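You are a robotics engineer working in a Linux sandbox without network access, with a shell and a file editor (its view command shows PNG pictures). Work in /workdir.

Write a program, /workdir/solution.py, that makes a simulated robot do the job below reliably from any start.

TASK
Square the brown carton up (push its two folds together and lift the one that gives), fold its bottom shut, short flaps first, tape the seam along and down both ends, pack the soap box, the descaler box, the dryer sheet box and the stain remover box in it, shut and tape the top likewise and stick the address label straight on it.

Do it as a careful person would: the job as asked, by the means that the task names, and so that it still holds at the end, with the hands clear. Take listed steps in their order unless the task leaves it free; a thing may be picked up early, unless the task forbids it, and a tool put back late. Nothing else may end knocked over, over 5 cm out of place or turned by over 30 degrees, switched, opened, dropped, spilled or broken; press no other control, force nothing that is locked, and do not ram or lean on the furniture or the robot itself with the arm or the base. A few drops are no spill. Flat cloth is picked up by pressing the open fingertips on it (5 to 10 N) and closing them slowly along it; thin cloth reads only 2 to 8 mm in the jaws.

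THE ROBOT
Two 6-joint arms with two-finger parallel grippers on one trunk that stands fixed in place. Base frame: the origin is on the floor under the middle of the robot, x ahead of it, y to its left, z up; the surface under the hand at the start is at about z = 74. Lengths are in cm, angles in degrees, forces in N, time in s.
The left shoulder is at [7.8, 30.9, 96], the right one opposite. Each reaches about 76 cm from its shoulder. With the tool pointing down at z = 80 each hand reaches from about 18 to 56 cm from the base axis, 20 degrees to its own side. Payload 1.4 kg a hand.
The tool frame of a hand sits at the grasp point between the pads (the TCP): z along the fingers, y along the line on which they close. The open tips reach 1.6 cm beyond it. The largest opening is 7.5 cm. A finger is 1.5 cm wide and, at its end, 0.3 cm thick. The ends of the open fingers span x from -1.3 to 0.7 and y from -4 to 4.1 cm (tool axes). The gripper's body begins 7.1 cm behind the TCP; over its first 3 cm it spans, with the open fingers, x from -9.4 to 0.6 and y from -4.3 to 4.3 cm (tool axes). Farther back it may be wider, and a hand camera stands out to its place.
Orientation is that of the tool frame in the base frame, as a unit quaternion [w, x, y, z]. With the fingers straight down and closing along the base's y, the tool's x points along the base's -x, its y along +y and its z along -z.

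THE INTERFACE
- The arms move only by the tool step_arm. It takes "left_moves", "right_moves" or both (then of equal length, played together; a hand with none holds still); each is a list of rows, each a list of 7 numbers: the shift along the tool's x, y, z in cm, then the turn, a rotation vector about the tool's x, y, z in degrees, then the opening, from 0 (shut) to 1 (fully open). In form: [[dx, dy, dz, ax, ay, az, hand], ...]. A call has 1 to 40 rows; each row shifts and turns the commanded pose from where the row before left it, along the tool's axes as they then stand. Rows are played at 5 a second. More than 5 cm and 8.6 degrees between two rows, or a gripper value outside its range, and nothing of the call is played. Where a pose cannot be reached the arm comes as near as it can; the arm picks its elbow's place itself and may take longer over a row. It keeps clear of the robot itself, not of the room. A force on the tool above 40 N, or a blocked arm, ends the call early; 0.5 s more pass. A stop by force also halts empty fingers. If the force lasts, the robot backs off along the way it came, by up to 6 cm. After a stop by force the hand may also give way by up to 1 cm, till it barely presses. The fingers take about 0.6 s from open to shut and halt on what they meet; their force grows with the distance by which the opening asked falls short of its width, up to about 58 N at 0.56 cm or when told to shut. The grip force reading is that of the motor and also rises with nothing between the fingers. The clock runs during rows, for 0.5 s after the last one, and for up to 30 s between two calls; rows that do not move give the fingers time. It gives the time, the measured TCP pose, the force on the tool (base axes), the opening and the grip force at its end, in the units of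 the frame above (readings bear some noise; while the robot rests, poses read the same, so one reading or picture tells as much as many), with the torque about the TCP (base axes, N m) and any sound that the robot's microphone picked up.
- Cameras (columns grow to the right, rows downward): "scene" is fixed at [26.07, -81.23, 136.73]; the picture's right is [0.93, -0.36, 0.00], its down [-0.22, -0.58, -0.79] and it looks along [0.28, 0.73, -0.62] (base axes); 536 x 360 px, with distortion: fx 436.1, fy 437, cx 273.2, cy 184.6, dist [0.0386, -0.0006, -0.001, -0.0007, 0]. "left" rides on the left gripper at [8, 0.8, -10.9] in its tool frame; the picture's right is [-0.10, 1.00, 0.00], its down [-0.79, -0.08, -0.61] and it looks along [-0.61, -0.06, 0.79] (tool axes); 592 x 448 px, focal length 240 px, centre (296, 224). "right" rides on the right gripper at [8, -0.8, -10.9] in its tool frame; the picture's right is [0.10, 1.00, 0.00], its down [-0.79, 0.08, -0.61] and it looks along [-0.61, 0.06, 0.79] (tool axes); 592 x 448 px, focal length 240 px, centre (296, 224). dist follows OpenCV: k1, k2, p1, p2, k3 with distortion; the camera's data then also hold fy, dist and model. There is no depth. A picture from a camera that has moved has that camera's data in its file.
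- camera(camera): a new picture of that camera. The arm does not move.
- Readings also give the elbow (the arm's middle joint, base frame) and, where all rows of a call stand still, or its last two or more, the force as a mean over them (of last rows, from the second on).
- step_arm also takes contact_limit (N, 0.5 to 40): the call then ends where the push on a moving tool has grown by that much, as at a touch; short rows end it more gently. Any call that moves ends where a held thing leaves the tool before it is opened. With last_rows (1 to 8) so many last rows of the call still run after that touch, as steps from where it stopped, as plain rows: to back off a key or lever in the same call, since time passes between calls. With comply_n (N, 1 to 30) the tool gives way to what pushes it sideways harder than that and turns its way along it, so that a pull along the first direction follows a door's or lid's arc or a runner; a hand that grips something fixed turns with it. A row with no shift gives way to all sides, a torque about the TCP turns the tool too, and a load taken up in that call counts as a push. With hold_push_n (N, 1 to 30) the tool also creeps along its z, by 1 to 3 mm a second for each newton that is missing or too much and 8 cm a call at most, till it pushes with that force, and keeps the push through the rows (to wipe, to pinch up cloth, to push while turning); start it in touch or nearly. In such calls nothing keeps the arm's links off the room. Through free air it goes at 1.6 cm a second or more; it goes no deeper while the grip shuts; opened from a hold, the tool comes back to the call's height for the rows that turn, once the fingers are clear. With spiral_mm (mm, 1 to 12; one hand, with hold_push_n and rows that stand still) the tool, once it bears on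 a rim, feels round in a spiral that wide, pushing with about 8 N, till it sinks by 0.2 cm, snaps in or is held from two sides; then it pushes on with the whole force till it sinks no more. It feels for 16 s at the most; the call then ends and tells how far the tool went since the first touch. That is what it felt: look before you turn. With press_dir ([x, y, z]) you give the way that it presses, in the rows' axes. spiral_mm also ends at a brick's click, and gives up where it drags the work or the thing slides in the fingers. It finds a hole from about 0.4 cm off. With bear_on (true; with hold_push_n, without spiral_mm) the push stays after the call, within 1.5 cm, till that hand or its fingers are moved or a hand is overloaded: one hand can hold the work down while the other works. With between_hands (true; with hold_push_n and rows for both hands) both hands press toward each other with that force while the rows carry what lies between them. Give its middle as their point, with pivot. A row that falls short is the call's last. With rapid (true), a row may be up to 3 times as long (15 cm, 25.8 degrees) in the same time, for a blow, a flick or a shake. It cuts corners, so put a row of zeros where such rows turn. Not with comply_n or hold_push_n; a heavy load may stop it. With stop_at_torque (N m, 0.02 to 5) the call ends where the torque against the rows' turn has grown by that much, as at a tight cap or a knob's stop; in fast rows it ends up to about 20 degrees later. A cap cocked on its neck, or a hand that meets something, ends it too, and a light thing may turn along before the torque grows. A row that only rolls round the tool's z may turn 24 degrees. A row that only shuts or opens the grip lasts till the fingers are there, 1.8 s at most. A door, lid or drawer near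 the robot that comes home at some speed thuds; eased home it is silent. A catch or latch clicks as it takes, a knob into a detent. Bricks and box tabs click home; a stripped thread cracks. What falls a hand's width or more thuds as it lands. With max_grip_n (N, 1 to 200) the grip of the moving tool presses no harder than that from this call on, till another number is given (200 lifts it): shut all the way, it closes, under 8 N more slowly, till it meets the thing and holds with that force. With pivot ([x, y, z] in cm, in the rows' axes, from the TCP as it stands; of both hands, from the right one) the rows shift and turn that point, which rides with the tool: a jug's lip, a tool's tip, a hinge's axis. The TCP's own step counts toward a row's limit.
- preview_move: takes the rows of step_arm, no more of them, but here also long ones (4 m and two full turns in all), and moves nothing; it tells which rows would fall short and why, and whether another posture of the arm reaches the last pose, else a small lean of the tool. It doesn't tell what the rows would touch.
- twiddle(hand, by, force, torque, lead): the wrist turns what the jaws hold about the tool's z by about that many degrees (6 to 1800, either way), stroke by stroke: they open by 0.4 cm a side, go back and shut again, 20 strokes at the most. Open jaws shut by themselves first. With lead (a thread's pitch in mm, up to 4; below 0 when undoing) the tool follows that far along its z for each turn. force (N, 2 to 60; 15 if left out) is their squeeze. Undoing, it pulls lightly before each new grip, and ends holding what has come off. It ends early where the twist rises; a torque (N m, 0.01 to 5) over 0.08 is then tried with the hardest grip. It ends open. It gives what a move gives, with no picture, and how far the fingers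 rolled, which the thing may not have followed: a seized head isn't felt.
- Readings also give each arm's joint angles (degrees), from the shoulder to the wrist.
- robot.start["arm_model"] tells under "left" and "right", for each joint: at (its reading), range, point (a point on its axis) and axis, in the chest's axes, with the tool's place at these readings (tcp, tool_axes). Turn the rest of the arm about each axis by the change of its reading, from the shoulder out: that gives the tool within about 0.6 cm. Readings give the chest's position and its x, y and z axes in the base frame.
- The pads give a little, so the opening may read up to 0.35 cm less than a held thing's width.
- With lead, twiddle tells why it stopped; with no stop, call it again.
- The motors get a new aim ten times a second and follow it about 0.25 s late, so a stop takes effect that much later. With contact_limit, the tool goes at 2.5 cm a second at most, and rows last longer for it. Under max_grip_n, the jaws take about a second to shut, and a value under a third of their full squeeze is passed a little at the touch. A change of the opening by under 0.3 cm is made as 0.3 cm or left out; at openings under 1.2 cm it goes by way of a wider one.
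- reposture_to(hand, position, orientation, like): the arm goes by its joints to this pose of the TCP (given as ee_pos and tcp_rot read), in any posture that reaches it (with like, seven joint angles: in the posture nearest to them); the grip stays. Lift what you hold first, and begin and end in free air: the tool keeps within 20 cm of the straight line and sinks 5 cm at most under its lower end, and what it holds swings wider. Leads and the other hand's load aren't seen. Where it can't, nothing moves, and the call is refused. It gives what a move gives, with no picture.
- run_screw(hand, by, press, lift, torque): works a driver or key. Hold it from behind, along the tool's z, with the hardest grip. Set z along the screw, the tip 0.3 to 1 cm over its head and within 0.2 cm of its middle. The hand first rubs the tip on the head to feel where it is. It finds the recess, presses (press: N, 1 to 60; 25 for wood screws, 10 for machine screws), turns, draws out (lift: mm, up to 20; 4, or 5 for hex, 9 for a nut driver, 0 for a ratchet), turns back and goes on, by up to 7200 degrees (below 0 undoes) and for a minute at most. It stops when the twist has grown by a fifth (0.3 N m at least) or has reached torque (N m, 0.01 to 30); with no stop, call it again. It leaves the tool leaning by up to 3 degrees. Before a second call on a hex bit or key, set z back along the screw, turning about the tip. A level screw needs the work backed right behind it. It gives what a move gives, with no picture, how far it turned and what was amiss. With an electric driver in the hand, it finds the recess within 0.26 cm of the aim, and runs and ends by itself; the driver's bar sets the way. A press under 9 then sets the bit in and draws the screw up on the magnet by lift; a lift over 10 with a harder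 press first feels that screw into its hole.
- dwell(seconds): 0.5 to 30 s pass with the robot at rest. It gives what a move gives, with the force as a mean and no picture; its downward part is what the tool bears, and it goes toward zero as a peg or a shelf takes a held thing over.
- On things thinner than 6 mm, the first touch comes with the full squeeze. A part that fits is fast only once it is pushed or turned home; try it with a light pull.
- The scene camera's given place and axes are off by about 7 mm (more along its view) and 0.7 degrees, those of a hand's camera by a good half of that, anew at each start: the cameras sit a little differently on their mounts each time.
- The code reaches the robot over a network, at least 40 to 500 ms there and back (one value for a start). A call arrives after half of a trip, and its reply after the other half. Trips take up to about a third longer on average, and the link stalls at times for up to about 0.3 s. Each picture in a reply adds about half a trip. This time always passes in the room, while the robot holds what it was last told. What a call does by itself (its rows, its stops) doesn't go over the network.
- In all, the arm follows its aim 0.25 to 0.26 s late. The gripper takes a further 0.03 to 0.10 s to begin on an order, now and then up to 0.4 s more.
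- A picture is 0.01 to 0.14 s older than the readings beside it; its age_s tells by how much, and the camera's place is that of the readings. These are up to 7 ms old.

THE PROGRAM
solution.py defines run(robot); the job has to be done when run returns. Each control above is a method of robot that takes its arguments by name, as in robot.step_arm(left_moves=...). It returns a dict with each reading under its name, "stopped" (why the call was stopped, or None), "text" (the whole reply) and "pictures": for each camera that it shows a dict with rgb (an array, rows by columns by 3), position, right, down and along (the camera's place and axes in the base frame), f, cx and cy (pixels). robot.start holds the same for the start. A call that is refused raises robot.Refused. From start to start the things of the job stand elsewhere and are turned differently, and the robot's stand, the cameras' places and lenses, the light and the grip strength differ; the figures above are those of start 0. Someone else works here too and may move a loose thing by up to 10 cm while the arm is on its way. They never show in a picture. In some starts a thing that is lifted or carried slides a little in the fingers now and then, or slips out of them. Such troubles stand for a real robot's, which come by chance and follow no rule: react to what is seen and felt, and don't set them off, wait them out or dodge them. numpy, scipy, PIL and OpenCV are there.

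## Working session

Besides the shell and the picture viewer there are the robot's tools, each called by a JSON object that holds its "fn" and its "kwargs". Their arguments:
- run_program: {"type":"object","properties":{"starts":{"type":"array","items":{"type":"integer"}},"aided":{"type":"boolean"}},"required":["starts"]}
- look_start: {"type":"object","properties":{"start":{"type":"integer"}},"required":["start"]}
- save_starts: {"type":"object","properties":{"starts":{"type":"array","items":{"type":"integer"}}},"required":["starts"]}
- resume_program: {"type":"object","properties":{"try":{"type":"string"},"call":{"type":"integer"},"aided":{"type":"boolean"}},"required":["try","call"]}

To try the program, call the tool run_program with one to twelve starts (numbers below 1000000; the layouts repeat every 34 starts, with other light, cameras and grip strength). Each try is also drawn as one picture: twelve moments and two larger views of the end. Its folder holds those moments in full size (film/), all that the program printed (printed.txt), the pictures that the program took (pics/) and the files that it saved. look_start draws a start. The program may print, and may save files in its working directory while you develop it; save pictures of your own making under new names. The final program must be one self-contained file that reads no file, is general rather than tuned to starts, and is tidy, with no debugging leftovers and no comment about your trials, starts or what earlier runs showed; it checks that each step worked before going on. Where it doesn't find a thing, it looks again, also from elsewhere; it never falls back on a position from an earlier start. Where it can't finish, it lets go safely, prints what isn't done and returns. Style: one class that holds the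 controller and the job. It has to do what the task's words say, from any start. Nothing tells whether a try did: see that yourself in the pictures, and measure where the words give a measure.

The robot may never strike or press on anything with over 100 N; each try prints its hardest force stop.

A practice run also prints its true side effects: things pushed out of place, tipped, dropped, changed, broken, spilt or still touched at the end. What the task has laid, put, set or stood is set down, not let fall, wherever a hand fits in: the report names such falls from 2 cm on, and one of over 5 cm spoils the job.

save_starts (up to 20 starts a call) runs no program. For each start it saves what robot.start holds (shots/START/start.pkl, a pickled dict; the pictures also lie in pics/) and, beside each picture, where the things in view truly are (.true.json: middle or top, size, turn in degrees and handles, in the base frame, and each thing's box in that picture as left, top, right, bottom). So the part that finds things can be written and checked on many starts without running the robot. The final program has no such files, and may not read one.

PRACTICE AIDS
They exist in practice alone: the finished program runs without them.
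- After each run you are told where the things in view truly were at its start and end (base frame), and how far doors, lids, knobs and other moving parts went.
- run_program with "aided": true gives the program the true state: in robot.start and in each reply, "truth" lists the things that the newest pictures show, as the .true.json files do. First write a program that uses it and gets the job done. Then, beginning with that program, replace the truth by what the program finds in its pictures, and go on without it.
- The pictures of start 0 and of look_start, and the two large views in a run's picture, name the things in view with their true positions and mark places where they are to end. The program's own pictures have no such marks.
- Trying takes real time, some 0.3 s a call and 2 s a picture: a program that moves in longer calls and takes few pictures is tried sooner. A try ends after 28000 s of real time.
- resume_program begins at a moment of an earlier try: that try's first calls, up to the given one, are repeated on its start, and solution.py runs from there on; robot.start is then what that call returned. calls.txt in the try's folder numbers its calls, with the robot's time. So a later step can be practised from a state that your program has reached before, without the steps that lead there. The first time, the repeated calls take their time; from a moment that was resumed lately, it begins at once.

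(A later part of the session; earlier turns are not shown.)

```bash
cd /workdir; sed -n 1,400p src/e_job.py
```

```text
    # ------------------------------------------------------------------ the carton's state

    def set_flat_carton(self, place, yaw):
        self.centre, self.axes = vec(*place[:2], TABLE + FLAT[2] / 2), rot(Z, yaw) @ rot(X, -90)
        self.upper = self.lower = OPEN
        self.obstacles['carton'] = (self.centre, rot(Z, yaw), FLAT / 2)

    def choose_spot(self):
        """Where the carton is worked on: in reach of both hands, on the table and clear of the gun."""
        roll = self.gun[0] + rot(Z, self.gun[1]) @ ROLL
        self.spot = (np.clip(self.table_edge + 12, 41, 45), np.clip(roll[1] + 19.5, -21, -16))
        self.lying_spot = (np.clip(self.table_edge + 21, 42, 46), -16)
        self.folding_spot = (max(self.table_edge + 9, 39), -13)

    def set_carton(self, centre=None, axes=None, skew=None, upper=None, lower=None):
        """Note the carton's pose, its skew from square and the flap angles at its two ends."""
        for name, value in (('centre', centre), ('axes', axes), ('skew', skew), ('upper', upper), ('lower', lower)):
            if value is not None:
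                setattr(self, name, value)
        high, low = (HALF_HIGH + 0.3 + FLAP * max(0, cos(min(flaps))) for flaps in (self.upper, self.lower))
        half = vec(HALF_LONG + 0.2 + HALF_SHORT * abs(sin(self.skew)), HALF_SHORT * cos(self.skew) + 0.3, (high + low) / 2)
        self.obstacles['carton'] = (self.centre + self.axes[:, 2] * (high - low) / 2, self.axes, half)

    def at(self, u, v, w):
        """A point of the carton, measured from the middle between the upper short flaps' hinges."""
        return self.centre + self.axes @ vec(u, v, w + SHORT_HINGE)

    def choose(self, hand, options, poses, ignore=(), room=1.5):
        """Of the (cost, option) pairs, the best one whose poses (tip, axes, opening) are in reach and clear."""
        best, best_cost = None, np.inf
        for cost, option in sorted(options, key=lambda pair: pair[0]):
            trouble = 0
            for p, axes, opening in poses(option):
                q, margin = inverse(hand, p - axes @ TIP, axes)
                gap = self.clearance(hand, q, opening, ignore) if margin > 2 else -np.inf
                trouble = max(trouble, 0.015 * max(0, 18 - margin)**2 + 3 * max(0, room - gap)**2)
                if cost + trouble >= best_cost:
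                    break
            else:
                best, best_cost = option, cost + trouble
        self.chosen_cost = best_cost
        return best

    # ------------------------------------------------------------------ squaring up

    def square_up(self):
        for spread in (1.45, 1.0, 1.9, 0.6, 1.45, 2.3):
            if self.open_tube(spread):
                return
            self.find_flat_carton()
        raise RuntimeError('the folds did not give')

    def open_tube(self, spread):
        """Push the folds together, lift the right one and bend the creases past square."""
        frame = rot(Z, heading(self.axes[:, 0]) - 90)
        left_fold = vec(*self.centre[:2], TABLE) + 18 * frame[:, 1]

        def place(x, y, z):
            return left_fold + frame @ vec(x, y, z)

        options = [(0.1 * abs(x) + 0.04 * abs(tilt - 35) + 0.05 * abs(ahead), (x, frame @ rot(X, -tilt) @ down(0, ahead)))
                   for x in (0, -1.5, 1.5, -3, 3) for tilt in (35, 28, 42) for ahead in (0, 10, -10)]
        choice = self.choose(LEFT, options, lambda o: [(place(o[0], y, 0.3), o[1], 0) for y in (0, 1.5)], ('carton', 'table'))
        if choice is None:
            raise RuntimeError('the left fold is out of reach')
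        x, left_axes = choice
        options = [(0.1 * ahead + 0.3 * (25 - tilt), frame @ rot(X, tilt) @ down(0, ahead))
                   for tilt in (25, 20) for ahead in (0, 8, 16, 24, 32)]
        right_axes = self.choose(RIGHT, options, lambda axes: [(place(x / 2, y, z), axes, 0.2) for y, z in ((-38, 6), (-37, 1), (-21, 17))],
                                 ('carton', 'table', 'arm'), 0.5)
        if right_axes is None:
            raise RuntimeError('the right fold is out of reach')
        corner = TIP + (spread / 2 + 0.3) * Y
        seam = (spread + 0.6) * right_axes[2, 1]

        def left(y, force=ZERO):
            return pushing(LEFT, place(x, y, 0.2), left_axes, frame @ force - 3 * Z)

        def right(y, z, force):
            return pushing(RIGHT, place(x / 2, y, z), right_axes, frame @ force, point=corner)

        def both(lefts, rights, **options):
            rights = [(p + r @ (TIP - corner), r) for p, r in rights]
            return self.move(left=lefts, right=rights, **options)

        self.travel(LEFT, place(x, 1.5, 6), left_axes, 0)
        self.travel(RIGHT, place(x / 2, -37.7, 6), right_axes, spread / 7.5, corner)
        planned = self.centre
        self.see_folds()
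        if norm(self.centre - planned) > 2.5:
            return False
        frame = rot(Z, heading(self.axes[:, 0]) - 90)
        left_fold = vec(*self.centre[:2], TABLE) + 18 * frame[:, 1]
        both([(place(x, 1.5, 1.2), left_axes), left(1.5)], [right(-37.7, seam + 1, ZERO), right(-37.7, seam, -3 * Z)], step=1)
        both([left(0.2, -3 * Y)], [right(-36, seam, 3 * Y - 2 * Z)], step=0.5, wait=2)
        contact = frame.T @ (self.tip(RIGHT, corner) - left_fold)
        start = frame.T @ (self.tip(LEFT) - left_fold)
        span = norm(contact - start)
        if not 35 < span < 37.6:
            self.leave_folds()
            return False

        def arc(angle, force, radius=15):
            p = contact + vec(0, 15 - radius * cos(angle), radius * sin(angle) - 15 * sin(2))
            return p[1], p[2], force * (start - p) * vec(0, 1, 1) / norm(start - p)

        steps = [(2, 12), (2, 27), (6, 27), (12, 27), (20, 22), (32, 15)]
        for part in (steps[:2], steps[2:4], steps[4:]):
            both([left(start[1], -(force - 2) * Y) for _, force in part], [right(*arc(*s)) for s in part], step=1, wait=2)
        if norm(self.tip(RIGHT, corner) - self.tip(LEFT)) > span - 0.6:
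            both([left(start[1], -5 * Y)], [right(*arc(2, 5))], step=1)
            self.leave_folds()
            return False
        steps = [(45, 8), (60, 4), (75, 2), (90, 1), (105, 1), (118, 1)]
        both([left(start[1], -force * Y) for _, force in steps], [right(*arc(a, f, 14.5)) for a, f in steps], step=1.2, wait=1)
        self.move(left=[(place(x, 5, 6), left_axes), (place(x, 15, 15), left_axes)])
        both(None, [right(*arc(a, 0, 14)[:2], -3 * Z) for a in (126, 134, 140)], step=1, wait=10)
        both(None, [right(*arc(a, 0, 14.8)) for a in range(130, 59, -10)], step=1.5)
        self.set_carton(place(0, -11.5, HALF_SHORT + 0.15), skew=10)
        self.move(right=(self.tip(RIGHT) + frame @ vec(0, -4, 5), None))
        self.see_carton(skews=(0, -12, 12, 24))
        return True

    def leave_folds(self):
        outward = self.axes[:, 0]
        self.move(left=[(self.tip(LEFT) + outward, None), (self.tip(LEFT) + outward + 8 * Z, None)],
                  right=[(self.tip(RIGHT) - outward, None), (self.tip(RIGHT) - outward + 8 * Z, None)], step=1.5)

    def bring_to_work_spot(self):
        """Slide the lying tube, held low between the fingertips, to the free part of the table."""
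        yaw, foot = heading(self.axes[:, 0]), HALF_SHORT * sin(self.skew)
        start, goal = vec(*self.centre[:2], TABLE + 1.6) + self.axes[:, 0] * foot, vec(*self.lying_spot, TABLE + 1.6)
        if norm(goal - start) > 2.5 or abs(yaw - FOLD_YAW) > 5:
            self.carry([(start + (goal - start) * t, yaw + (FOLD_YAW - yaw) * t, 0, 5) for t in (0, 0.33, 0.67, 1)], self.skew)
            self.set_carton(vec(goal[0], goal[1] - foot, self.centre[2]), rot(Z, FOLD_YAW) @ rot(X, -90))
            self.see_carton()

    def stand_up(self):
        """Lift the lying tube by its upper bottom flap and stand it on its other end."""
        frame = rot(Z, heading(self.axes[:, 0]) - 90)
        reach = HALF_HIGH + FLAP
        pivot = vec(*self.centre[:2], TABLE) + frame @ vec(reach, -5 - HALF_SHORT * sin(self.skew), 0)
        edge = vec(-2 * reach, 0, 2 * HALF_SHORT * cos(self.skew) - 0.2)

        def tool(pitch):
            return frame @ rot(Y, pitch - 90) @ down(90, 33)

        def scoop(pitch):
            opening = 1 - pitch / 50
            return (pivot + frame @ (rot(Y, pitch) @ edge + rot(Y, 45) @ vec(3.7, 0, 3.75 * opening)), tool(45), opening)

        first = scoop(0)[0] - 1.2 * Z
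        self.travel(RIGHT, first + vec(-8, -1.5, 3.5), tool(45), 1)
        self.move(right=[(first + vec(-5.5, -1, 2.5), None), (first, None)], step=1.5)
        self.move(right=[scoop(pitch) for pitch in range(5, 46, 5)], step=2, wait=1)
        self.grip(RIGHT, 0)
        if not 0.15 < self.gap(RIGHT) < 0.6:
            raise RuntimeError('the flap was missed')
        held = scoop(45)[0]
        self.set_carton(vec(*self.folding_spot, TABLE + reach), rot(Z, FOLD_YAW - 4))
        end = self.at(-5 - HALF_SHORT * sin(self.skew), -7.5, 4)
        self.move(right=[(held + vec(-3, 0, 2), tool(53)), (end + vec(-2, 0, 3.5), tool(75)),
                         (end + 1.5 * Z, self.axes @ down(0, 33))], step=1.5, turn=4, wait=1)
        self.move(right=(end, None), step=1, wait=1)
        self.see_carton([LEFT])

    # ------------------------------------------------------------------ folding

    def fold(self, hand, hinge, inward, tool, end, hold, force=2.5, ease=9.5):
        """Push a flap over with the fingertips, following it round, while the other hand holds the carton.

        tool(angle) gives the hand's axes and its place along the hinge, hold(angle) the other hand's
        place, axes and moment. Easing off now and then lets a flap that rubs square the tube.
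        """
        other, along, radius, pad = OTHER[hand], np.cross(Z, inward), 5.9, 0.5
        angle = eased = stalls = radial_fix = side_fix = 0
        hold_fix = ZERO

        def ray(a):
            return inward * sin(a) + Z * cos(a)

        def aim(a, push):
            p = hinge + ray(a) * radius - ray(a + 90) * pad + along * side
            goal, r = pushing(hand, p, axes, push, max_lag=9)
            return p, (goal + ray(a) * radial_fix + along * side_fix, r, 0)

        while angle < end - 4:
            target = min(end, angle + (10 if angle < 30 else 18))
            axes, side = tool(target)
            push = force * ray((angle + target) / 2 + 90)
            p, goal = aim(target, push)
            held, held_axes, moment = hold(target)
            reaction = -push * vec(1, 1, 0)
            p_other, r_other = pushing(other, held, held_axes, reaction - 2 * Z, np.cross(p - held, reaction) + moment)
            ways = {hand: goal, other: (p_other + hold_fix, r_other, 0)}
            if not self.move(**ways, step=1.2, turn=5, wait=1):
                force -= 3
            drift = (self.tip(other) - held) * vec(1, 1, 0)
            hold_fix = hold_fix - 0.6 * drift
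            d = self.tip(hand) - hinge - drift
            found_radius = np.sqrt(max(1, (d @ inward)**2 + d[2]**2 - pad**2))
            found = heading((d[2], d @ inward)) + heading((found_radius, pad))
            force = np.clip(force + 2 * np.radians(target - found) * radius, 0, 12)
            radial_fix = np.clip(radial_fix + 0.6 * (radius - found_radius), -1.5, 1.5)
            side_fix += 0.5 * (side - d @ along)
            self.trace(f'fold t{target:.0f} a{found:.0f} r{found_radius:.1f} f{force:.1f}')
            stalls = stalls + 1 if found < angle + 3 else 0
            angle = max(found, 0)
            if stalls >= 6:
                return False
            if force > ease and angle > max(30, eased + 8):
                eased, force = angle, force - 2
                self.move(**{**ways, hand: aim(angle, 2 * inward)[1]}, step=2, wait=2)
        return True

    def far_flap_grip(self, angle, u=7.3):
        """Where the left hand pinches the far flap, near its left end."""
        flap = self.axes @ rot(X, -angle)
        return self.at(0, -7.5, 0.35) + flap @ vec(u, -0.15, 4), flap @ down(180, 75)

    def far_flap_angle(self):
        normal = self.axes.T @ self.pose(LEFT)[1][:, 1]
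        return wrap(-heading(normal[1:]), 180)

    def fold_flaps(self):
        """Fold the short flaps, then crease the long ones over them. The right hand holds the far flap."""
        if self.skew:
            self.set_carton(self.centre + self.axes @ vec(-sin(self.skew), 1 - cos(self.skew), 0) * HALF_SHORT)
        g, at = self.axes, self.at
        u, v = g[:, 0], g[:, 1]
        held = (self.aim[RIGHT][0] + self.aim[RIGHT][1] @ TIP, self.aim[RIGHT][1], ZERO)

        def left_tool(a):
            return g @ down(200, np.interp(a, (25, 70), (52, 33))), np.interp(a, (58, 90), (5.5, 3.2))

        self.travel(LEFT, at(18, -4, 7), left_tool(0)[0], 0)
        self.move(left=pushing(LEFT, at(11.3 + 2 * sin(self.skew), -5.5, 5.9), left_tool(0)[0], -u), step=1.2, wait=1)
        if not self.fold(LEFT, at(HALF_LONG, 0, 0), -u, left_tool, 125, lambda a: held):
            raise RuntimeError('the left flap stuck')
        self.move(left=[(at(7, 1, 3), left_tool(0)[0]), (at(15, 0, 7), None)], right=held[:2])
        self.set_carton(skew=0, upper=(69, 0, 0, 0))

        self.move(left=[(*self.far_flap_grip(0, 15), 0.6), self.far_flap_grip(0)], wait=1)
        self.move(left=(None, None, 0), right=(None, None, 0.5), wait=3, max_grip_n=200)
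        if not 0.15 < self.gap(LEFT) < 0.6:
            raise RuntimeError('the far flap was missed')

        def right_tool(a):
            return (g @ down(np.interp(a, (40, 80), (-30, -8)), np.interp(a, (25, 70), (50, 36))),
                    np.interp(a, (40, 90), (-3, 0.6)))

        self.move(right=[(held[0] + 2 * Z - u, g @ down(-15, 30)), (held[0] + 5 * Z - 3 * u, g @ down(-35, 35)),
                         (at(-14, -4, 8.5), g @ down(-35, 50), 0), (at(-11.8, -3, 5.9), None)])
        if not self.fold(RIGHT, at(-HALF_LONG, 0, 0), u, right_tool, 112, lambda a: (*self.far_flap_grip(0), ZERO)):
            raise RuntimeError('the right flap stuck')

        def roll(angle, moment):
            return pushing(LEFT, *self.far_flap_grip(angle), -4 * Z, -u * moment)

        def press(along, height, force=0):
            return pushing(RIGHT, at(along, 0.6, height), g @ down(-8, 36), -force * Z)

        def near_tool(a):
            return g @ down(-75, np.interp(a, (30, 80), (50, 35))), 0

        def giving_way(a):
            angle = np.interp(a, (35, 65), (64, 42))
            return (*self.far_flap_grip(angle), -u * (angle - 35))

        # The far flap, tipped a little, keeps one short flap down while the other is pressed.
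        end = -1
        for attempt in range(5):
            self.move(left=roll(47 if attempt else 20, 42), step=1, turn=4, wait=1)
            self.trace(f'tipped {self.far_flap_angle():.0f}')
            if self.far_flap_angle() > 36 and self.gap(LEFT) < 0.6:
                break
            if attempt:
                self.move(left=roll(22, 42), step=1, turn=4)
            self.move(right=[press(5.2 * end, 3.5), press(-5.2 * end, 3.5), press(-5.2 * end, -0.5, 6)], step=2, wait=1)
            end = -end
        else:
            raise RuntimeError('the far flap stuck')
        self.move(right=[press(5.2 * end, 3), (at(0, 2, 9), g @ down(-30, 40))], step=2)
        self.move(left=roll(64, 42), right=[(at(1, 10, 10), near_tool(0)[0]), (at(2, 9, 6.7), None)], turn=4)
        if not self.fold(RIGHT, at(2, 7.5, 0.35), -v, near_tool, 88, giving_way, force=4, ease=20):
            raise RuntimeError('the near flap stuck')
        self.move(left=self.far_flap_grip(36), right=[(at(2, 2, 2), near_tool(90)[0]), (at(0, 5, 6), None), (at(-3, 8, 9), None)])
        self.set_carton(upper=(86, 86, 36, 44))

    def turn_for_taping(self):
        """Turn the carton by its far flap, so that each hand has its own side of the seam."""
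        self.travel(RIGHT, vec(self.spot[0] - 6, self.spot[1] - 20, 99), down(20, 35), 1)
        start, yaw = self.centre, heading(self.axes[:, 0])
        goal = vec(self.spot[0] + 1, self.spot[1], start[2])
        way = []
        for t in (0.25, 0.5, 0.75, 1):
            self.set_carton(start + (goal - start) * t, rot(Z, yaw + (TAPE_YAW - yaw) * t))
            way.append(self.far_flap_grip(36))
        self.move(left=way, step=1.5, turn=4, wait=2)
        self.grip(LEFT, 0.4)
        self.move(left=[self.far_flap_grip(36, 14), (self.at(18, -6, 8), None)])
        self.see_carton()

    # ------------------------------------------------------------------ taping

    def set_gun(self, origin, yaw):
        self.gun = (vec(*origin[:2], TABLE + GUN_HEIGHT), yaw)
        for name, (middle, half) in GUN_PARTS.items():
            self.obstacles[name] = (self.gun[0] + rot(Z, yaw) @ middle, rot(Z, yaw), half)

    def gun_grasp(self, grip, pose=None):
        origin, yaw = pose or self.gun
        return origin + rot(Z, yaw) @ grip[0], rot(Z, yaw) @ grip[1]

    def grasp_gun(self, grip):
        p, axes = self.gun_grasp(grip)
        self.travel(RIGHT, p - 10 * axes[:, 2], axes, 1)
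        self.see_gun()
        p, axes = self.gun_grasp(grip)
        self.move(right=[(p - 6 * axes[:, 2], axes), (p, None)], step=1.5, wait=1)
        self.grip(RIGHT, 0)
        if not 1.7 < self.gap(RIGHT) < 2.7:
            raise RuntimeError('the tape gun was missed')

    def release_gun(self):
        self.grip(RIGHT, 1)
        self.move(right=(self.tip(RIGHT) - 10 * self.aim[RIGHT][1][:, 2], None))

    def slide_gun(self, origin, yaw):
        """Slide the gun, lying on the table, to this pose."""
        def poses(grip):
            return [(*self.gun_grasp(grip, pose), 1) for pose in (self.gun, (origin, yaw))]

        grip = self.choose(RIGHT, [(0.3 * (4 - x) + 0.08 * abs(tilt - 35), (vec(x, 0, -2 + 0.02 * (tilt - 35)), down(0, tilt)))
                                   for x in (4, 2, 0, -2) for tilt in (35, 25, 45, 55)], poses, ignore=(*GUN_PARTS, 'table', 'arm'))
        if grip is None:
            raise RuntimeError('the tape gun is out of reach')
        self.grasp_gun(grip)
        start_yaw = self.gun[1]
        start, end = (o + rot(Z, a) @ ROLL for o, a in (self.gun, (origin, yaw)))
        way = []
        for t in (0, 1 / 3, 2 / 3, 1):
            a = start_yaw + (yaw - start_yaw) * t
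            self.set_gun(start + (end - start) * t - rot(Z, a) @ ROLL, a)
            p, axes = self.gun_grasp(grip)
            way.append(pushing(RIGHT, p + 0.2 * Z, axes, 3 * Z, rot(Z, a) @ Y * -2.5 * (GUN_MASS_CENTRE[0] - grip[0][0])))
        self.move(right=way + [self.gun_grasp(grip)], step=1, turn=4, wait=1)
        self.release_gun()

    def gun_rest(self):
        """The nearest pose in which the gun can be taken from the head's side, as it is held for taping."""
        origin, yaw = self.gun
        roll, options = origin + rot(Z, yaw) @ ROLL, []
        for shift in (vec(x, y, 0) for x in (0, -3, -6, -9, -12) for y in (0, -3, 3, 6, 9)):
            if roll[0] + shift[0] > self.table_edge + 9 and box_distance(roll + shift, self.obstacles['carton']) > 8.5:
                options += [(0.15 * norm(shift) + 0.04 * turn + 2 * bool(turn or shift.any()),
                             (roll + shift - rot(Z, yaw + turn) @ ROLL, yaw + turn)) for turn in range(0, 61, 6)]

        def poses(pose):
            p, axes = self.gun_grasp(GUN_GRIP, pose)
            return [(p, axes, 1), (p + 12 * Z, axes, 1)]

        return self.choose(RIGHT, options, poses, ignore=(*GUN_PARTS, 'table', 'arm')) or self.gun

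    def gun_aim(self, roller, gun_axes, force=ZERO, borne=1):
        """Aim for the roller of the held gun; the hand bears this share of its weight."""
        axes = gun_axes @ self.held_gun.T
        weight = Z * GUN_WEIGHT * borne
        return pushing(RIGHT, roller, axes, force + weight, np.cross(gun_axes @ (GUN_MASS_CENTRE - ROLLER), weight), self.roller)

    def take_gun(self):
        origin, yaw = self.gun_rest()
        if yaw != self.gun[1] or norm(origin - self.gun[0]) > 1:
            self.slide_gun(origin, yaw)
        self.grasp_gun(GUN_GRIP)
        self.held_gun = GUN_GRIP[1].T
        self.roller = self.held_gun @ (ROLLER - GUN_GRIP[0]) + TIP
        frame = rot(Z, self.gun[1])
        lying = self.gun[0] + frame @ ROLLER
        self.move(right=[self.gun_aim(lying + Z * z, frame) for z in (2, 12)], point=self.roller, step=2)
        for name in GUN_PARTS:
            del self.obstacles[name]
        self.load[RIGHT] = np.column_stack([(GUN_BALLS[:, :3] - ROLLER) @ self.held_gun.T + self.roller, GUN_BALLS[:, 3]])

    def put_gun_down(self):
        frame = rot(Z, self.gun[1])
        lying = self.gun[0] + frame @ ROLLER
        self.travel(RIGHT, *self.gun_aim(lying + 12 * Z, frame), point=self.roller, speed=0.7)
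        self.move(right=self.gun_aim(lying + 2 * Z, frame), point=self.roller, step=2)
        self.move(right=[self.gun_aim(lying + 0.5 * Z, frame), self.gun_aim(lying, frame, borne=0)], point=self.roller, step=0.5, wait=2)
        self.load[RIGHT] = np.zeros((0, 4))
        self.set_gun(*self.gun)
        self.release_gun()

    def roll(self, *way):
        """Lead the roller through (u, w, lean, push along u, push down), making good what the tape holds back."""
        for u, w, lean, along, onto in way:
            goal, push = self.at(u, 0, LID + w), self.axes[:, 0] * along - Z * onto
            free = np.eye(3) - np.outer(push, push) / max(push @ push, 1e-9)
```

```bash
cd /workdir; sed -n 400,790p src/e_job.py
```

```text
            free = np.eye(3) - np.outer(push, push) / max(push @ push, 1e-9)
            self.drag = free @ self.drag
            for attempt in range(3):
                aim = self.gun_aim(goal + self.drag, working_gun(heading(self.axes[:, 0]), lean), push)
                self.move(right=aim, point=self.roller, step=0.8, wait=1)
                error = free @ (goal - self.tip(RIGHT, self.roller))
                self.drag = np.clip(self.drag + 0.7 * error, -3, 3)
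                if norm(error) < 0.6:
                    break

    def tape_seam(self):
        """Roll tape up the right end, along the seam and down the left end."""
        self.take_gun()
        wall, self.drag = HALF_LONG + 1.45, ZERO
        self.travel(RIGHT, *self.gun_aim(self.at(-wall - 5, 0, -4), working_gun(heading(self.axes[:, 0]), 10)),
                    point=self.roller, speed=0.7)
        across = self.axes @ down(180, 42)
        self.travel(LEFT, self.at(8, 0, 10), across, 1)
        self.move(left=[(self.at(6, 0, 6.6), None), (self.at(6, 0, 3.6), None),
                        (*pushing(LEFT, self.at(6, 0, 0.9), across, -15 * Z - 3 * self.axes[:, 0], max_lag=11), 0.4)], step=1, wait=2)
        self.set_carton(upper=SHUT)
        self.see_seam()
        self.roll((-wall - 1, -4.5, 10, 0, 0), (-wall, -4.5, 10, 5.5, 0), (-wall, -3, 14, 5.5, 0), (-wall, -1.5, 18, 5.5, 0), (-wall, -1, 20, 1, 0),
                  (-wall, 2.2, 25, 0, 0), (-9.8, 2.2, 25, 0, 0), (-9.8, 1.3, 25, 0, 4), (-7.5, 1.3, 25, 0, 6), (-5, 1.3, 25, 0, 6))
        self.move(left=[(self.at(6, 0, 1.2), across), (self.at(9, 0, 2.4), None), (self.at(17, -2, 3.5), None, 0)], step=2)
        beside = self.axes @ down(132, 60, -60)
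        self.travel(LEFT, self.at(7, -5.6, 4), beside)
        self.move(left=[(self.at(7, -5.6, 1.5), None), pushing(LEFT, self.at(7, -5.6, 0.8), beside, -12 * Z, max_lag=11)], step=1, wait=1)
        self.roll((-1, 1.3, 36, 0, 6), (3, 1.3, 44, 0, 6), (7, 1.3, 48, 0, 6), (10, 1.3, 48, 0, 5),
                  (wall + 0.7, 1, 48, 0, 0), (wall + 0.7, -1.2, 48, 0, 0),
                  (wall, -1.2, 48, -5.5, 0), (wall, -2.5, 48, -5.5, 0), (wall, -3.8, 48, -5.5, 0), (wall, -5, 48, -5.5, 0))
        self.drag = ZERO
        self.roll((wall, -5, 48, -1, 0), (wall + 2, -5, 48, 0, 0), (wall + 10, -4, 42, 0, 0), (wall + 7, 2, 40, 0, 0), (wall - 2, 5, 35, 0, 0))
        self.move(left=[(self.at(7, -5.6, 2.6), beside), (self.at(12, -10, 6), None)])
        self.put_gun_down()

    # ------------------------------------------------------------------ turning over

    def carry(self, way, overhang=0):
        """Take the carton between the fingertips, by its short walls, and lead it through the states
        (middle between the tips, yaw, turn of the hands about that line, squeeze, push down)."""
        sides, tools, fix = {LEFT: 1, RIGHT: -1}, {}, {LEFT: ZERO, RIGHT: ZERO}

        def place(hand, middle, yaw, out=0):
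            return middle + rot(Z, yaw) @ X * sides[hand] * (HALF_LONG + 0.7 + out) + Z * max(0, 1.5 * (out - 1.5))

        def hold(hand, tool, middle, yaw, turn, squeeze=0, weight=0, out=0):
            p, axes = place(hand, middle, yaw, out), rot(Z, yaw) @ rot(X, turn) @ tool
            if squeeze:
                p, axes = pushing(hand, p, axes, -rot(Z, yaw) @ X * sides[hand] * squeeze - Z * weight / 2, max_lag=12)
            return p + fix[hand] * bool(squeeze), axes, 0

        def go(*states, wait=0):
            self.move(**{hand: [hold(hand, tools[hand], *state) for state in states] for hand in sides}, step=1, turn=4, wait=wait)
            middle, yaw = states[-1][:2]
            for hand in sides:
                error = place(hand, middle, yaw) - self.tip(hand)
                fix[hand] = np.clip(fix[hand] + 0.5 * rot(Z, yaw) @ (error @ rot(Z, yaw) * vec(0, 1, 1)), -2, 2)

        first, last = (*way[0][:3], 0, 0), (*way[-1][:3], 0, 0)
        for hand, side in sides.items():
            options = [(0.05 * abs(lean - 42) + 0.03 * abs(ahead) + 0.02 * abs(roll),
                        rot(Y, side * (lean - 0.7 * side * overhang)) @ rot(X, -ahead) @ down(-90, 0, roll))
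                       for lean in (42, 34, 50, 58) for ahead in (0, 15, -15, 30, 45, 60) for roll in (0, -25, 25, -50, 50)]
            tests = [(*first, 4), (*last, 4)] + way[::-1]
            tools[hand] = self.choose(hand, options, lambda tool: (hold(hand, tool, *state) for state in tests),
                                      ignore=('carton', 'arm'), room=min(2.5, way[0][0][2] - TABLE - 0.3))
            if tools[hand] is None:
                raise RuntimeError(f'the {hand} hand cannot reach the side of the carton')
        for hand in sides:
            self.travel(hand, *hold(hand, tools[hand], *first, 4))
        go((*first, 1.5), first, (*first[:3], 2), wait=1)
        for state in way:
            go(state, wait=1)
        go(last, (*last, 1.5), (*last, 4))

    def shift(self, place, yaw, height):
        """Set the carton down at another place and heading, holding it at this height."""
        start, end, start_yaw = vec(*self.centre[:2], TABLE + height), vec(*place, TABLE + height), heading(self.axes[:, 0])
        way = [(start + (end - start) * t + Z * lift, start_yaw + (yaw - start_yaw) * t, 0, 6)
               for t, lift in ((0, 0), (0.05, 0.7), (0.5, 0.7), (1, 0.7), (1, 0))]
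        self.carry(way)
        self.set_carton(vec(*place, self.centre[2]), rot(Z, yaw - start_yaw) @ self.axes)
        self.see_carton()

    def quarter_turn(self, arm):
        """Turn the carton away from the robot, held at its centre of mass, which lies at arm from its far edge."""
        yaw, landed = heading(self.axes[:, 0]), rot(Y, 90) @ arm
        start = self.centre + 1.1 * self.axes[:, 2]
        start[2] = TABLE + arm[2]
        edge = vec(self.spot[0] + 2 - landed[0], self.spot[1], TABLE)
        way = [(start, yaw, -54, 4), (start, yaw, -54, 7)]
        for angle in (0, 20, 40, 60, 75, 90):
            ray = rot(Y, angle) @ arm
            middle = edge + vec(max(ray[0], (rot(Y, 60) @ arm)[0]), 0, ray[2] + 1.2 * (angle < 70))
            way.append((middle, FOLD_YAW, min(1.2 * angle, 72) - 54, 7, 2 * (angle > 70)))
        self.carry(way)
        return middle

    def turn_over(self):
        """Turn the carton twice by a quarter, so that its open end is up."""
        high, wide = 11.5, HALF_SHORT + 0.2
        self.shift((self.spot[0] - 2, self.spot[1]), FOLD_YAW, high)
        middle = self.quarter_turn(vec(-wide, 0, high))
        self.set_carton(middle + 1.1 * X, rot(Z, FOLD_YAW) @ rot(X, -90), upper=OPEN, lower=SHUT)
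        self.see_carton()
        middle = self.quarter_turn(vec(high - 2 * HALF_HIGH - FLAP - 0.2, 0, wide))
        self.set_carton(middle - 1.1 * Z, rot(Z, FOLD_YAW))
        self.see_carton()

    # ------------------------------------------------------------------ the boxes

    def set_box(self, name, place, yaw, size=None):
        if size is not None:
            self.sizes[name] = size
        self.obstacles[name] = (vec(*place[:2], TABLE + self.sizes[name][2] / 2), rot(Z, yaw), self.sizes[name] / 2)

    def box_grips(self, packing):
        """Ways to take a box: (cost, (tip's place along the box, tilt, its heading, misalignment, lean across))."""
        if packing:
            return [(0, (-2.3, -23, turn, 0, 0)) for turn in (0, 180)]
        return [(0.03 * abs(tilt - 10) + 0.3 * abs(along) + 0.004 * skew**2 + 0.008 * lean**2, (along, tilt, turn, skew, lean))
                for along in (0.5, -1.5, 2) for tilt in (10, 25, 40, 53) for turn in (0, 180)
                for skew in (0, 15, -15, 30, -30) for lean in (0, 12, -12, 24, -24)]

    def box_poses(self, name, centre, frame, grip):
        """Tip poses above and at a box, and the box's pose in the hand once the jaws have aligned it."""
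        along, tilt, turn, skew, lean = grip
        _, width, height = self.sizes[name]
        held = frame @ rot(Z, turn + skew) @ rot(X, lean)
        axes = held @ down(0, tilt)
        rise = max(1.6, height - 2, 0.6 + 0.03 * tilt) + 0.02 * abs(lean)
        tip = centre + frame @ rot(Z, turn) @ X * along + Z * (rise - height / 2)
        opening = min(1, (width + 2.2 + 0.06 * (abs(skew) + abs(lean))) / 7.5)
        back = Z * 7 if tilt < 30 else Z * 5 - 4 * axes[:, 2]
        return [(tip + back, axes, opening), (tip, axes, opening)], (axes.T @ (centre - tip) * vec(1, 0, 1), axes.T @ held)

    def plan_grasp(self, hand, name, packing=False, pose=None):
        centre, frame = pose or self.obstacles[name][:2]
        return self.choose(hand, self.box_grips(packing), lambda grip: self.box_poses(name, centre, frame, grip)[0][::-1],
                           ignore=(name, 'arm'), room=0.6)

    def take_box(self, hand, name, packing=False):
        """Grasp and lift a box. Returns its pose in the hand, or None if that did not work."""
        for look in range(3):
            grip = self.plan_grasp(hand, name, packing)
            if grip is None:
                return None
            planned = self.obstacles[name][0]
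            above, _ = self.box_poses(name, *self.obstacles[name][:2], grip)[0]
            self.travel(hand, above[0] + 3 * Z, *above[1:])
            self.see_box(hand, name)
            if norm(self.obstacles[name][0] - planned) < 2:
                break
        grip = self.plan_grasp(hand, name, packing) or grip
        (above, at), (offset, turn) = self.box_poses(name, *self.obstacles[name][:2], grip)
        self.move(**{hand: [above, at]}, step=1.5, wait=1)
        self.grip(hand, 0, max_grip_n=BOX_GRIP)
        self.move(**{hand: (at[0] + 8 * Z, None)}, step=2)
        if abs(self.gap(hand) - self.sizes[name][1]) > 0.7:
            if self.reading[hand + '_gripper_force'] > 4 and self.gap(hand) > 1:
                self.move(**{hand: (at[0], None)}, step=2)
            self.grip(hand, 1)
            self.move(**{hand: above[:2]}, step=2)
            return None
        del self.obstacles[name]
        self.load[hand] = np.array([[*(TIP + offset + turn[:, 0] * side * 2), 3.2] for side in (-1, 1)])
        return offset, turn

    def drop_pose(self, held, centre, frame, opening=0):
        axes = frame @ held[1].T
        return centre - axes @ held[0], axes, opening

    def let_go(self, hand, name, spare):
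        self.load[hand] = np.zeros((0, 4))
        self.move(**{hand: (None, None, (self.sizes[name][1] + spare) / 7.5)}, wait=3)

    def move_box(self, hand, name, places):
        """Take a box to the best of the (cost, (x, y, yaw)) places that is free."""
        held = self.take_box(hand, name)
        if held is None:
            return False
        height, opening = TABLE + self.sizes[name][2] / 2 + 0.3, min(1, (self.sizes[name][1] + 2) / 7.5)

        def poses(place):
            return [self.drop_pose(held, vec(*place[:2], height + rise), rot(Z, place[2]), opening) for rise in (0, 7)]

        place = self.choose(hand, [(cost, (x, y, yaw + turn)) for cost, (x, y, yaw) in places for turn in (0, 180)],
                            poses, ignore=('table', 'arm'), room=1)
        if place is None:
            raise RuntimeError(f'there is no free place for the {name}')
        at, above = poses(place)
        self.travel(hand, *above[:2])
        self.move(**{hand: at[:2]}, step=1.5, wait=1)
        self.let_go(hand, name, 2)
        self.set_box(name, place, place[2])
        self.move(**{hand: (above[0] + 2 * Z, None)}, step=2)
        return True

    def outline_of(self, name, pose=None):
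        """Points round a box's foot."""
        centre, axes = pose or self.obstacles[name][:2]
        return centre + (FOOT * self.sizes[name] / 2) @ axes.T

    def needed_space(self):
        """Blocks of the space in which the carton is squared up, moved and turned."""
        yaw, u = heading(self.axes[:, 0]), self.axes[:, 0]
        start, goal = vec(*self.centre[:2], TABLE) + 7.5 * u, vec(*self.spot, TABLE)
        space = [(start + 13 * u, rot(Z, yaw), vec(4.5, 5, 9))] + [(goal, rot(Z, a), vec(12.5, 10, 9)) for a in (FOLD_YAW, TAPE_YAW)]
        space.append((vec(*self.folding_spot, TABLE), rot(Z, FOLD_YAW), vec(14.5, 10, 9)))
        for t in np.linspace(0, 1, 5):
            middle, frame = start + (vec(*self.lying_spot, TABLE) - start) * t, rot(Z, yaw + (FOLD_YAW - yaw) * t)
            space += [(middle, frame, vec(11.5, 13.4, 9)), (middle + 13 * frame[:, 0], frame, vec(4.5, 4.5, 9))]
        return space

    def free_places(self, name, xs, ys, yaws, keep_off=()):
        """(cost, place) for the places on the bare table that leave room round the box."""
        places, others = [], [box for other, box in self.obstacles.items() if other != name]
        for place in ((x, y, yaw) for x in xs for y in ys for yaw in yaws if x > self.table_edge + 5):
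            foot = self.outline_of(name, (vec(*place[:2], TABLE + 0.5), rot(Z, place[2])))
            room = box_distance(foot, *others).min()
            if room > 1.5 and foot[:, 0].min() > self.table_edge + 1 and (not keep_off or box_distance(foot, *keep_off).min() > 1):
                places.append((0.6 * max(0, 4 - room)**2 + 0.3 * max(0, self.table_edge + 9 - place[0]), place))
        return places

    def grasp_cost(self, hand, name, packing=False, pose=None):
        self.plan_grasp(hand, name, packing, pose)
        return self.chosen_cost

    def clear_space(self):
        """Set aside the boxes that are in the way, or that the standing carton would put out of reach."""
        space, flat = self.needed_space(), self.obstacles['carton']
        standing = (vec(*self.spot, TABLE + 9), np.eye(3), vec(8, 11, 9))
        for attempt in range(16):
            self.obstacles['carton'] = standing
            waiting = [name for name in BOXES if box_distance(self.outline_of(name), *space).min() < 0
                       or (self.obstacles[name][0][1] < 0 and min(self.grasp_cost(hand, name) for hand in OTHER) > 6)]
            self.obstacles['carton'] = flat
            if not waiting:
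                return
            cost, hand, name = min((self.grasp_cost(hand, name) + 4 * (hand == RIGHT), hand, name) for hand in OTHER for name in waiting)
            here = self.obstacles[name][0]
            places = self.free_places(name, range(26, 58, 3), range(-2, 40, 3), range(-60, 61, 30), space)
            self.fetch(hand, name, lambda: self.move_box(hand, name, [(cost + 0.03 * norm(place[:2] - here[:2]), place) for cost, place in places]))
        raise RuntimeError('the boxes could not be set aside')

    def fetch(self, hand, name, action):
        """Do something with a box; if it has left the fingers on the way, find it again."""
        self.park(OTHER[hand])
        try:
            action()
        except RuntimeError:
            if len(self.load[hand]) == 0 or self.gap(hand) > 3:
                raise
            self.load[hand] = np.zeros((0, 4))
            self.grip(hand, 1)
            self.find_box(name)

    def handover_places(self, name):
        """Places beside the carton from which the right hand can take a box for packing."""
        places = []
        for cost, place in self.free_places(name, range(26, 53, 3), range(-6, 10, 3), (-30, -45, -15, 0, 15)):
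            pose = (vec(*place[:2], TABLE + self.sizes[name][2] / 2), rot(Z, place[2]))
            if self.grasp_cost(RIGHT, name, True, pose) < 2.5:
                places.append((cost + self.chosen_cost + 0.05 * abs(place[1]), place))
        return places

    def put_in(self, name, end, side):
        """Lower a box into one quarter of the carton, the hand leaning towards the carton's middle."""
        held = self.take_box(RIGHT, name, packing=True)
        if held is None:
            return
        _, width, height = self.sizes[name]
        along = self.axes @ rot(Z, 90 + 90 * end)

        def pose(u, v, rise, lean):
            frame = along @ rot(X, -lean * side * end)
            corner = self.centre + self.axes @ vec(u * end, v * side, 0)
            corner[2] = TABLE + FLOOR + rise
            return self.drop_pose(held, corner + frame @ vec(0, -side * end * width / 2, height / 2), frame)[:2]

        edge, lean = (0.2, 2) if side > 0 else (1.4, 20)
        way = [pose(3.2, -width / 2, 18.5, -14 * side), pose(3.2, 0.8 * (side > 0) - width / 2, 8, -3 * side), pose(5.1, edge, 5, lean), pose(5.1, edge, 0.4, lean)]
        self.travel(RIGHT, *way[0])
        self.move(right=way[1:], step=1.2, turn=5, wait=1)
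        self.let_go(RIGHT, name, 0.9)
        self.move(right=way[-2::-1], step=1.5, turn=5)
        self.see_carton()

    def pack(self):
        slots = dict(zip(BOXES, [(1, -1), (1, 1), (-1, -1), (-1, 1)]))
        for attempt in range(30):
            waiting = [name for name in BOXES if name in self.obstacles]
            if not waiting:
                return
            ready = [name for name in waiting if self.obstacles[name][0][1] < 12 and self.grasp_cost(RIGHT, name, True) < 4]
            if ready:
                self.fetch(RIGHT, ready[0], lambda: self.put_in(ready[0], *slots[ready[0]]))
                continue
            cost, hand, name = min((self.grasp_cost(hand, name) + 4 * (hand == RIGHT) + 0.5 * waiting.index(name), hand, name)
                                   for hand in OTHER for name in waiting)
            self.fetch(hand, name, lambda: self.move_box(hand, name, self.handover_places(name)))
        raise RuntimeError('not all boxes could be packed')

    def park(self, hand):
        p, axes = PARKED[hand]
        if norm(self.tip(hand) - p) > 3:
            self.travel(hand, p, axes, 1)

    def pinch_far_flap(self):
        p, axes = self.at(-5, -7.5, 4), self.axes @ down(0, 33)
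        self.travel(RIGHT, p - 6 * axes[:, 2], self.axes @ rot(X, -12) @ down(0, 33), 0.7)
        self.move(right=(p, axes), step=1.5, wait=1)
        self.grip(RIGHT, 0, max_grip_n=200)
        if not 0.15 < self.gap(RIGHT) < 0.6:
            raise RuntimeError('the far flap was missed')
        self.set_carton(vec(self.spot[0], self.spot[1] + 4, self.centre[2]), rot(Z, FOLD_YAW), 0)
        self.drag_by_flap(RIGHT, self.at(-5, -7.5, 4), self.axes @ down(0, 33))
        self.see_carton([LEFT])

    def drag_by_flap(self, hand, p, axes):
        """Bring a pinched flap, and the carton with it, to this pose and leave it unloaded."""
        aim = p
        for attempt in range(3):
            self.move(**{hand: (aim, axes)}, step=1, turn=3, wait=1)
            error = (p - self.tip(hand)) * vec(1, 1, 0)
            if norm(error) < 0.4:
                break
            aim = aim + error
        self.move(**{hand: (p - 0.5 * self.axes[:, 1], axes)}, step=1, wait=1)

    # ------------------------------------------------------------------ the label

    def take_label(self):
        """Pinch the end of the label that stands out of the feeder and peel it off."""
        centre, yaw = self.label
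        frame, laid = rot(Z, yaw), self.axes @ rot(Z, 180)
        edge = centre - frame @ X * (LABEL[0] / 2 - 1.6)
        goal = self.at(LABEL[0] / 2 - 1.6, LABEL_SIDE, LID + 1)
        options = [(0.1 * abs(pitch - 25) + 0.05 * abs(swing), rot(Y, pitch) @ rot(Z, swing) @ down(0, 90, roll))
                   for pitch in (25, 32, 40, 50) for swing in (0, 20, -20, 40, -40) for roll in (90, -90)]

        def poses(tool):
            return [(edge, frame @ tool, 0.45), (edge - 4 * (frame @ tool)[:, 2], frame @ tool, 0.45), (goal, laid @ tool, 0)]

        self.label_tool = self.choose(LEFT, options, poses, ignore=('feeder', 'carton', 'arm'))
        at, before, _ = poses(self.label_tool)
        self.travel(LEFT, *before)
        self.see_label()
        self.move(left=at, step=1, wait=1)
        self.grip(LEFT, 0, max_grip_n=200)
        self.move(left=[(edge + frame @ vec(*step), None) for step in ((-1, 0, 1), (-4, 0, 3), (-9, 0, 10))], step=1)
        self.load[LEFT] = np.array([[*(TIP + self.label_tool.T @ vec(*p)), 3.8] for p in ((3, 0, -1.5), (6, 0, -4.5))])

    def stick_label(self):
        """Let the label's free end down on the lid, lay the rest and press it on all over."""
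        axes, free = self.axes @ rot(Z, 180) @ self.label_tool, LABEL[0] - 1.6

        def held(rise, back=0):
            return self.at(np.sqrt(free**2 - min(rise, 7)**2) - LABEL[0] / 2 + back, LABEL_SIDE, LID + rise), axes

        options = [(0.02 * abs(tilt - 30) + 0.01 * abs(yaw + 30), self.axes @ down(yaw, tilt))
                   for tilt in (15, 30, 45) for yaw in range(-120, 1, 30)]
        tool = self.choose(RIGHT, options, lambda axes: [(self.at(u, LABEL_SIDE, w), axes, 0) for u, w in ((-13, 6), (5, 1))],
                           ignore=('carton', 'arm'))

        def dab(u, v, opening):
            above = (self.at(u, LABEL_SIDE + v, LID + 1.3), tool, opening)
            return [above, (*pushing(RIGHT, self.at(u, LABEL_SIDE + v, LID + 0.1), tool, -7 * Z), opening)] + [(None, None)] * 2 + [above]

        self.travel(RIGHT, self.at(-13, LABEL_SIDE, 6), tool, 0)
        self.travel(LEFT, *held(11))
        self.load[LEFT] = np.zeros((0, 4))
        self.move(left=[held(rise) for rise in (7, 5.5, 4, 2.5, 1.5)], step=0.8, wait=1)
        self.move(right=[(self.at(-5, LABEL_SIDE, 4), None)] + dab(-4.8, 0, 0) + dab(-3.2, 0, 0) + dab(-1.6, 0, 0)[:-1], step=1)
        self.move(left=(*held(1.6), 0.2), wait=2)
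        self.move(left=[held(1.6, 3), held(3, 8)], step=1)
        self.move(left=held(8, 14))
        self.move(right=dab(-1.6, 0, 0)[-1:] + [p for u in np.arange(0, 5, 1.6) for p in dab(u, 0, 0)], step=1.2)
        self.move(right=(self.at(-12, LABEL_SIDE, 10), None))

    def return_gun(self):
        origin, yaw = self.gun_home
        if abs(yaw - self.gun[1]) > 8 or norm(origin - self.gun[0]) > 2:
            self.slide_gun(origin, yaw)
```

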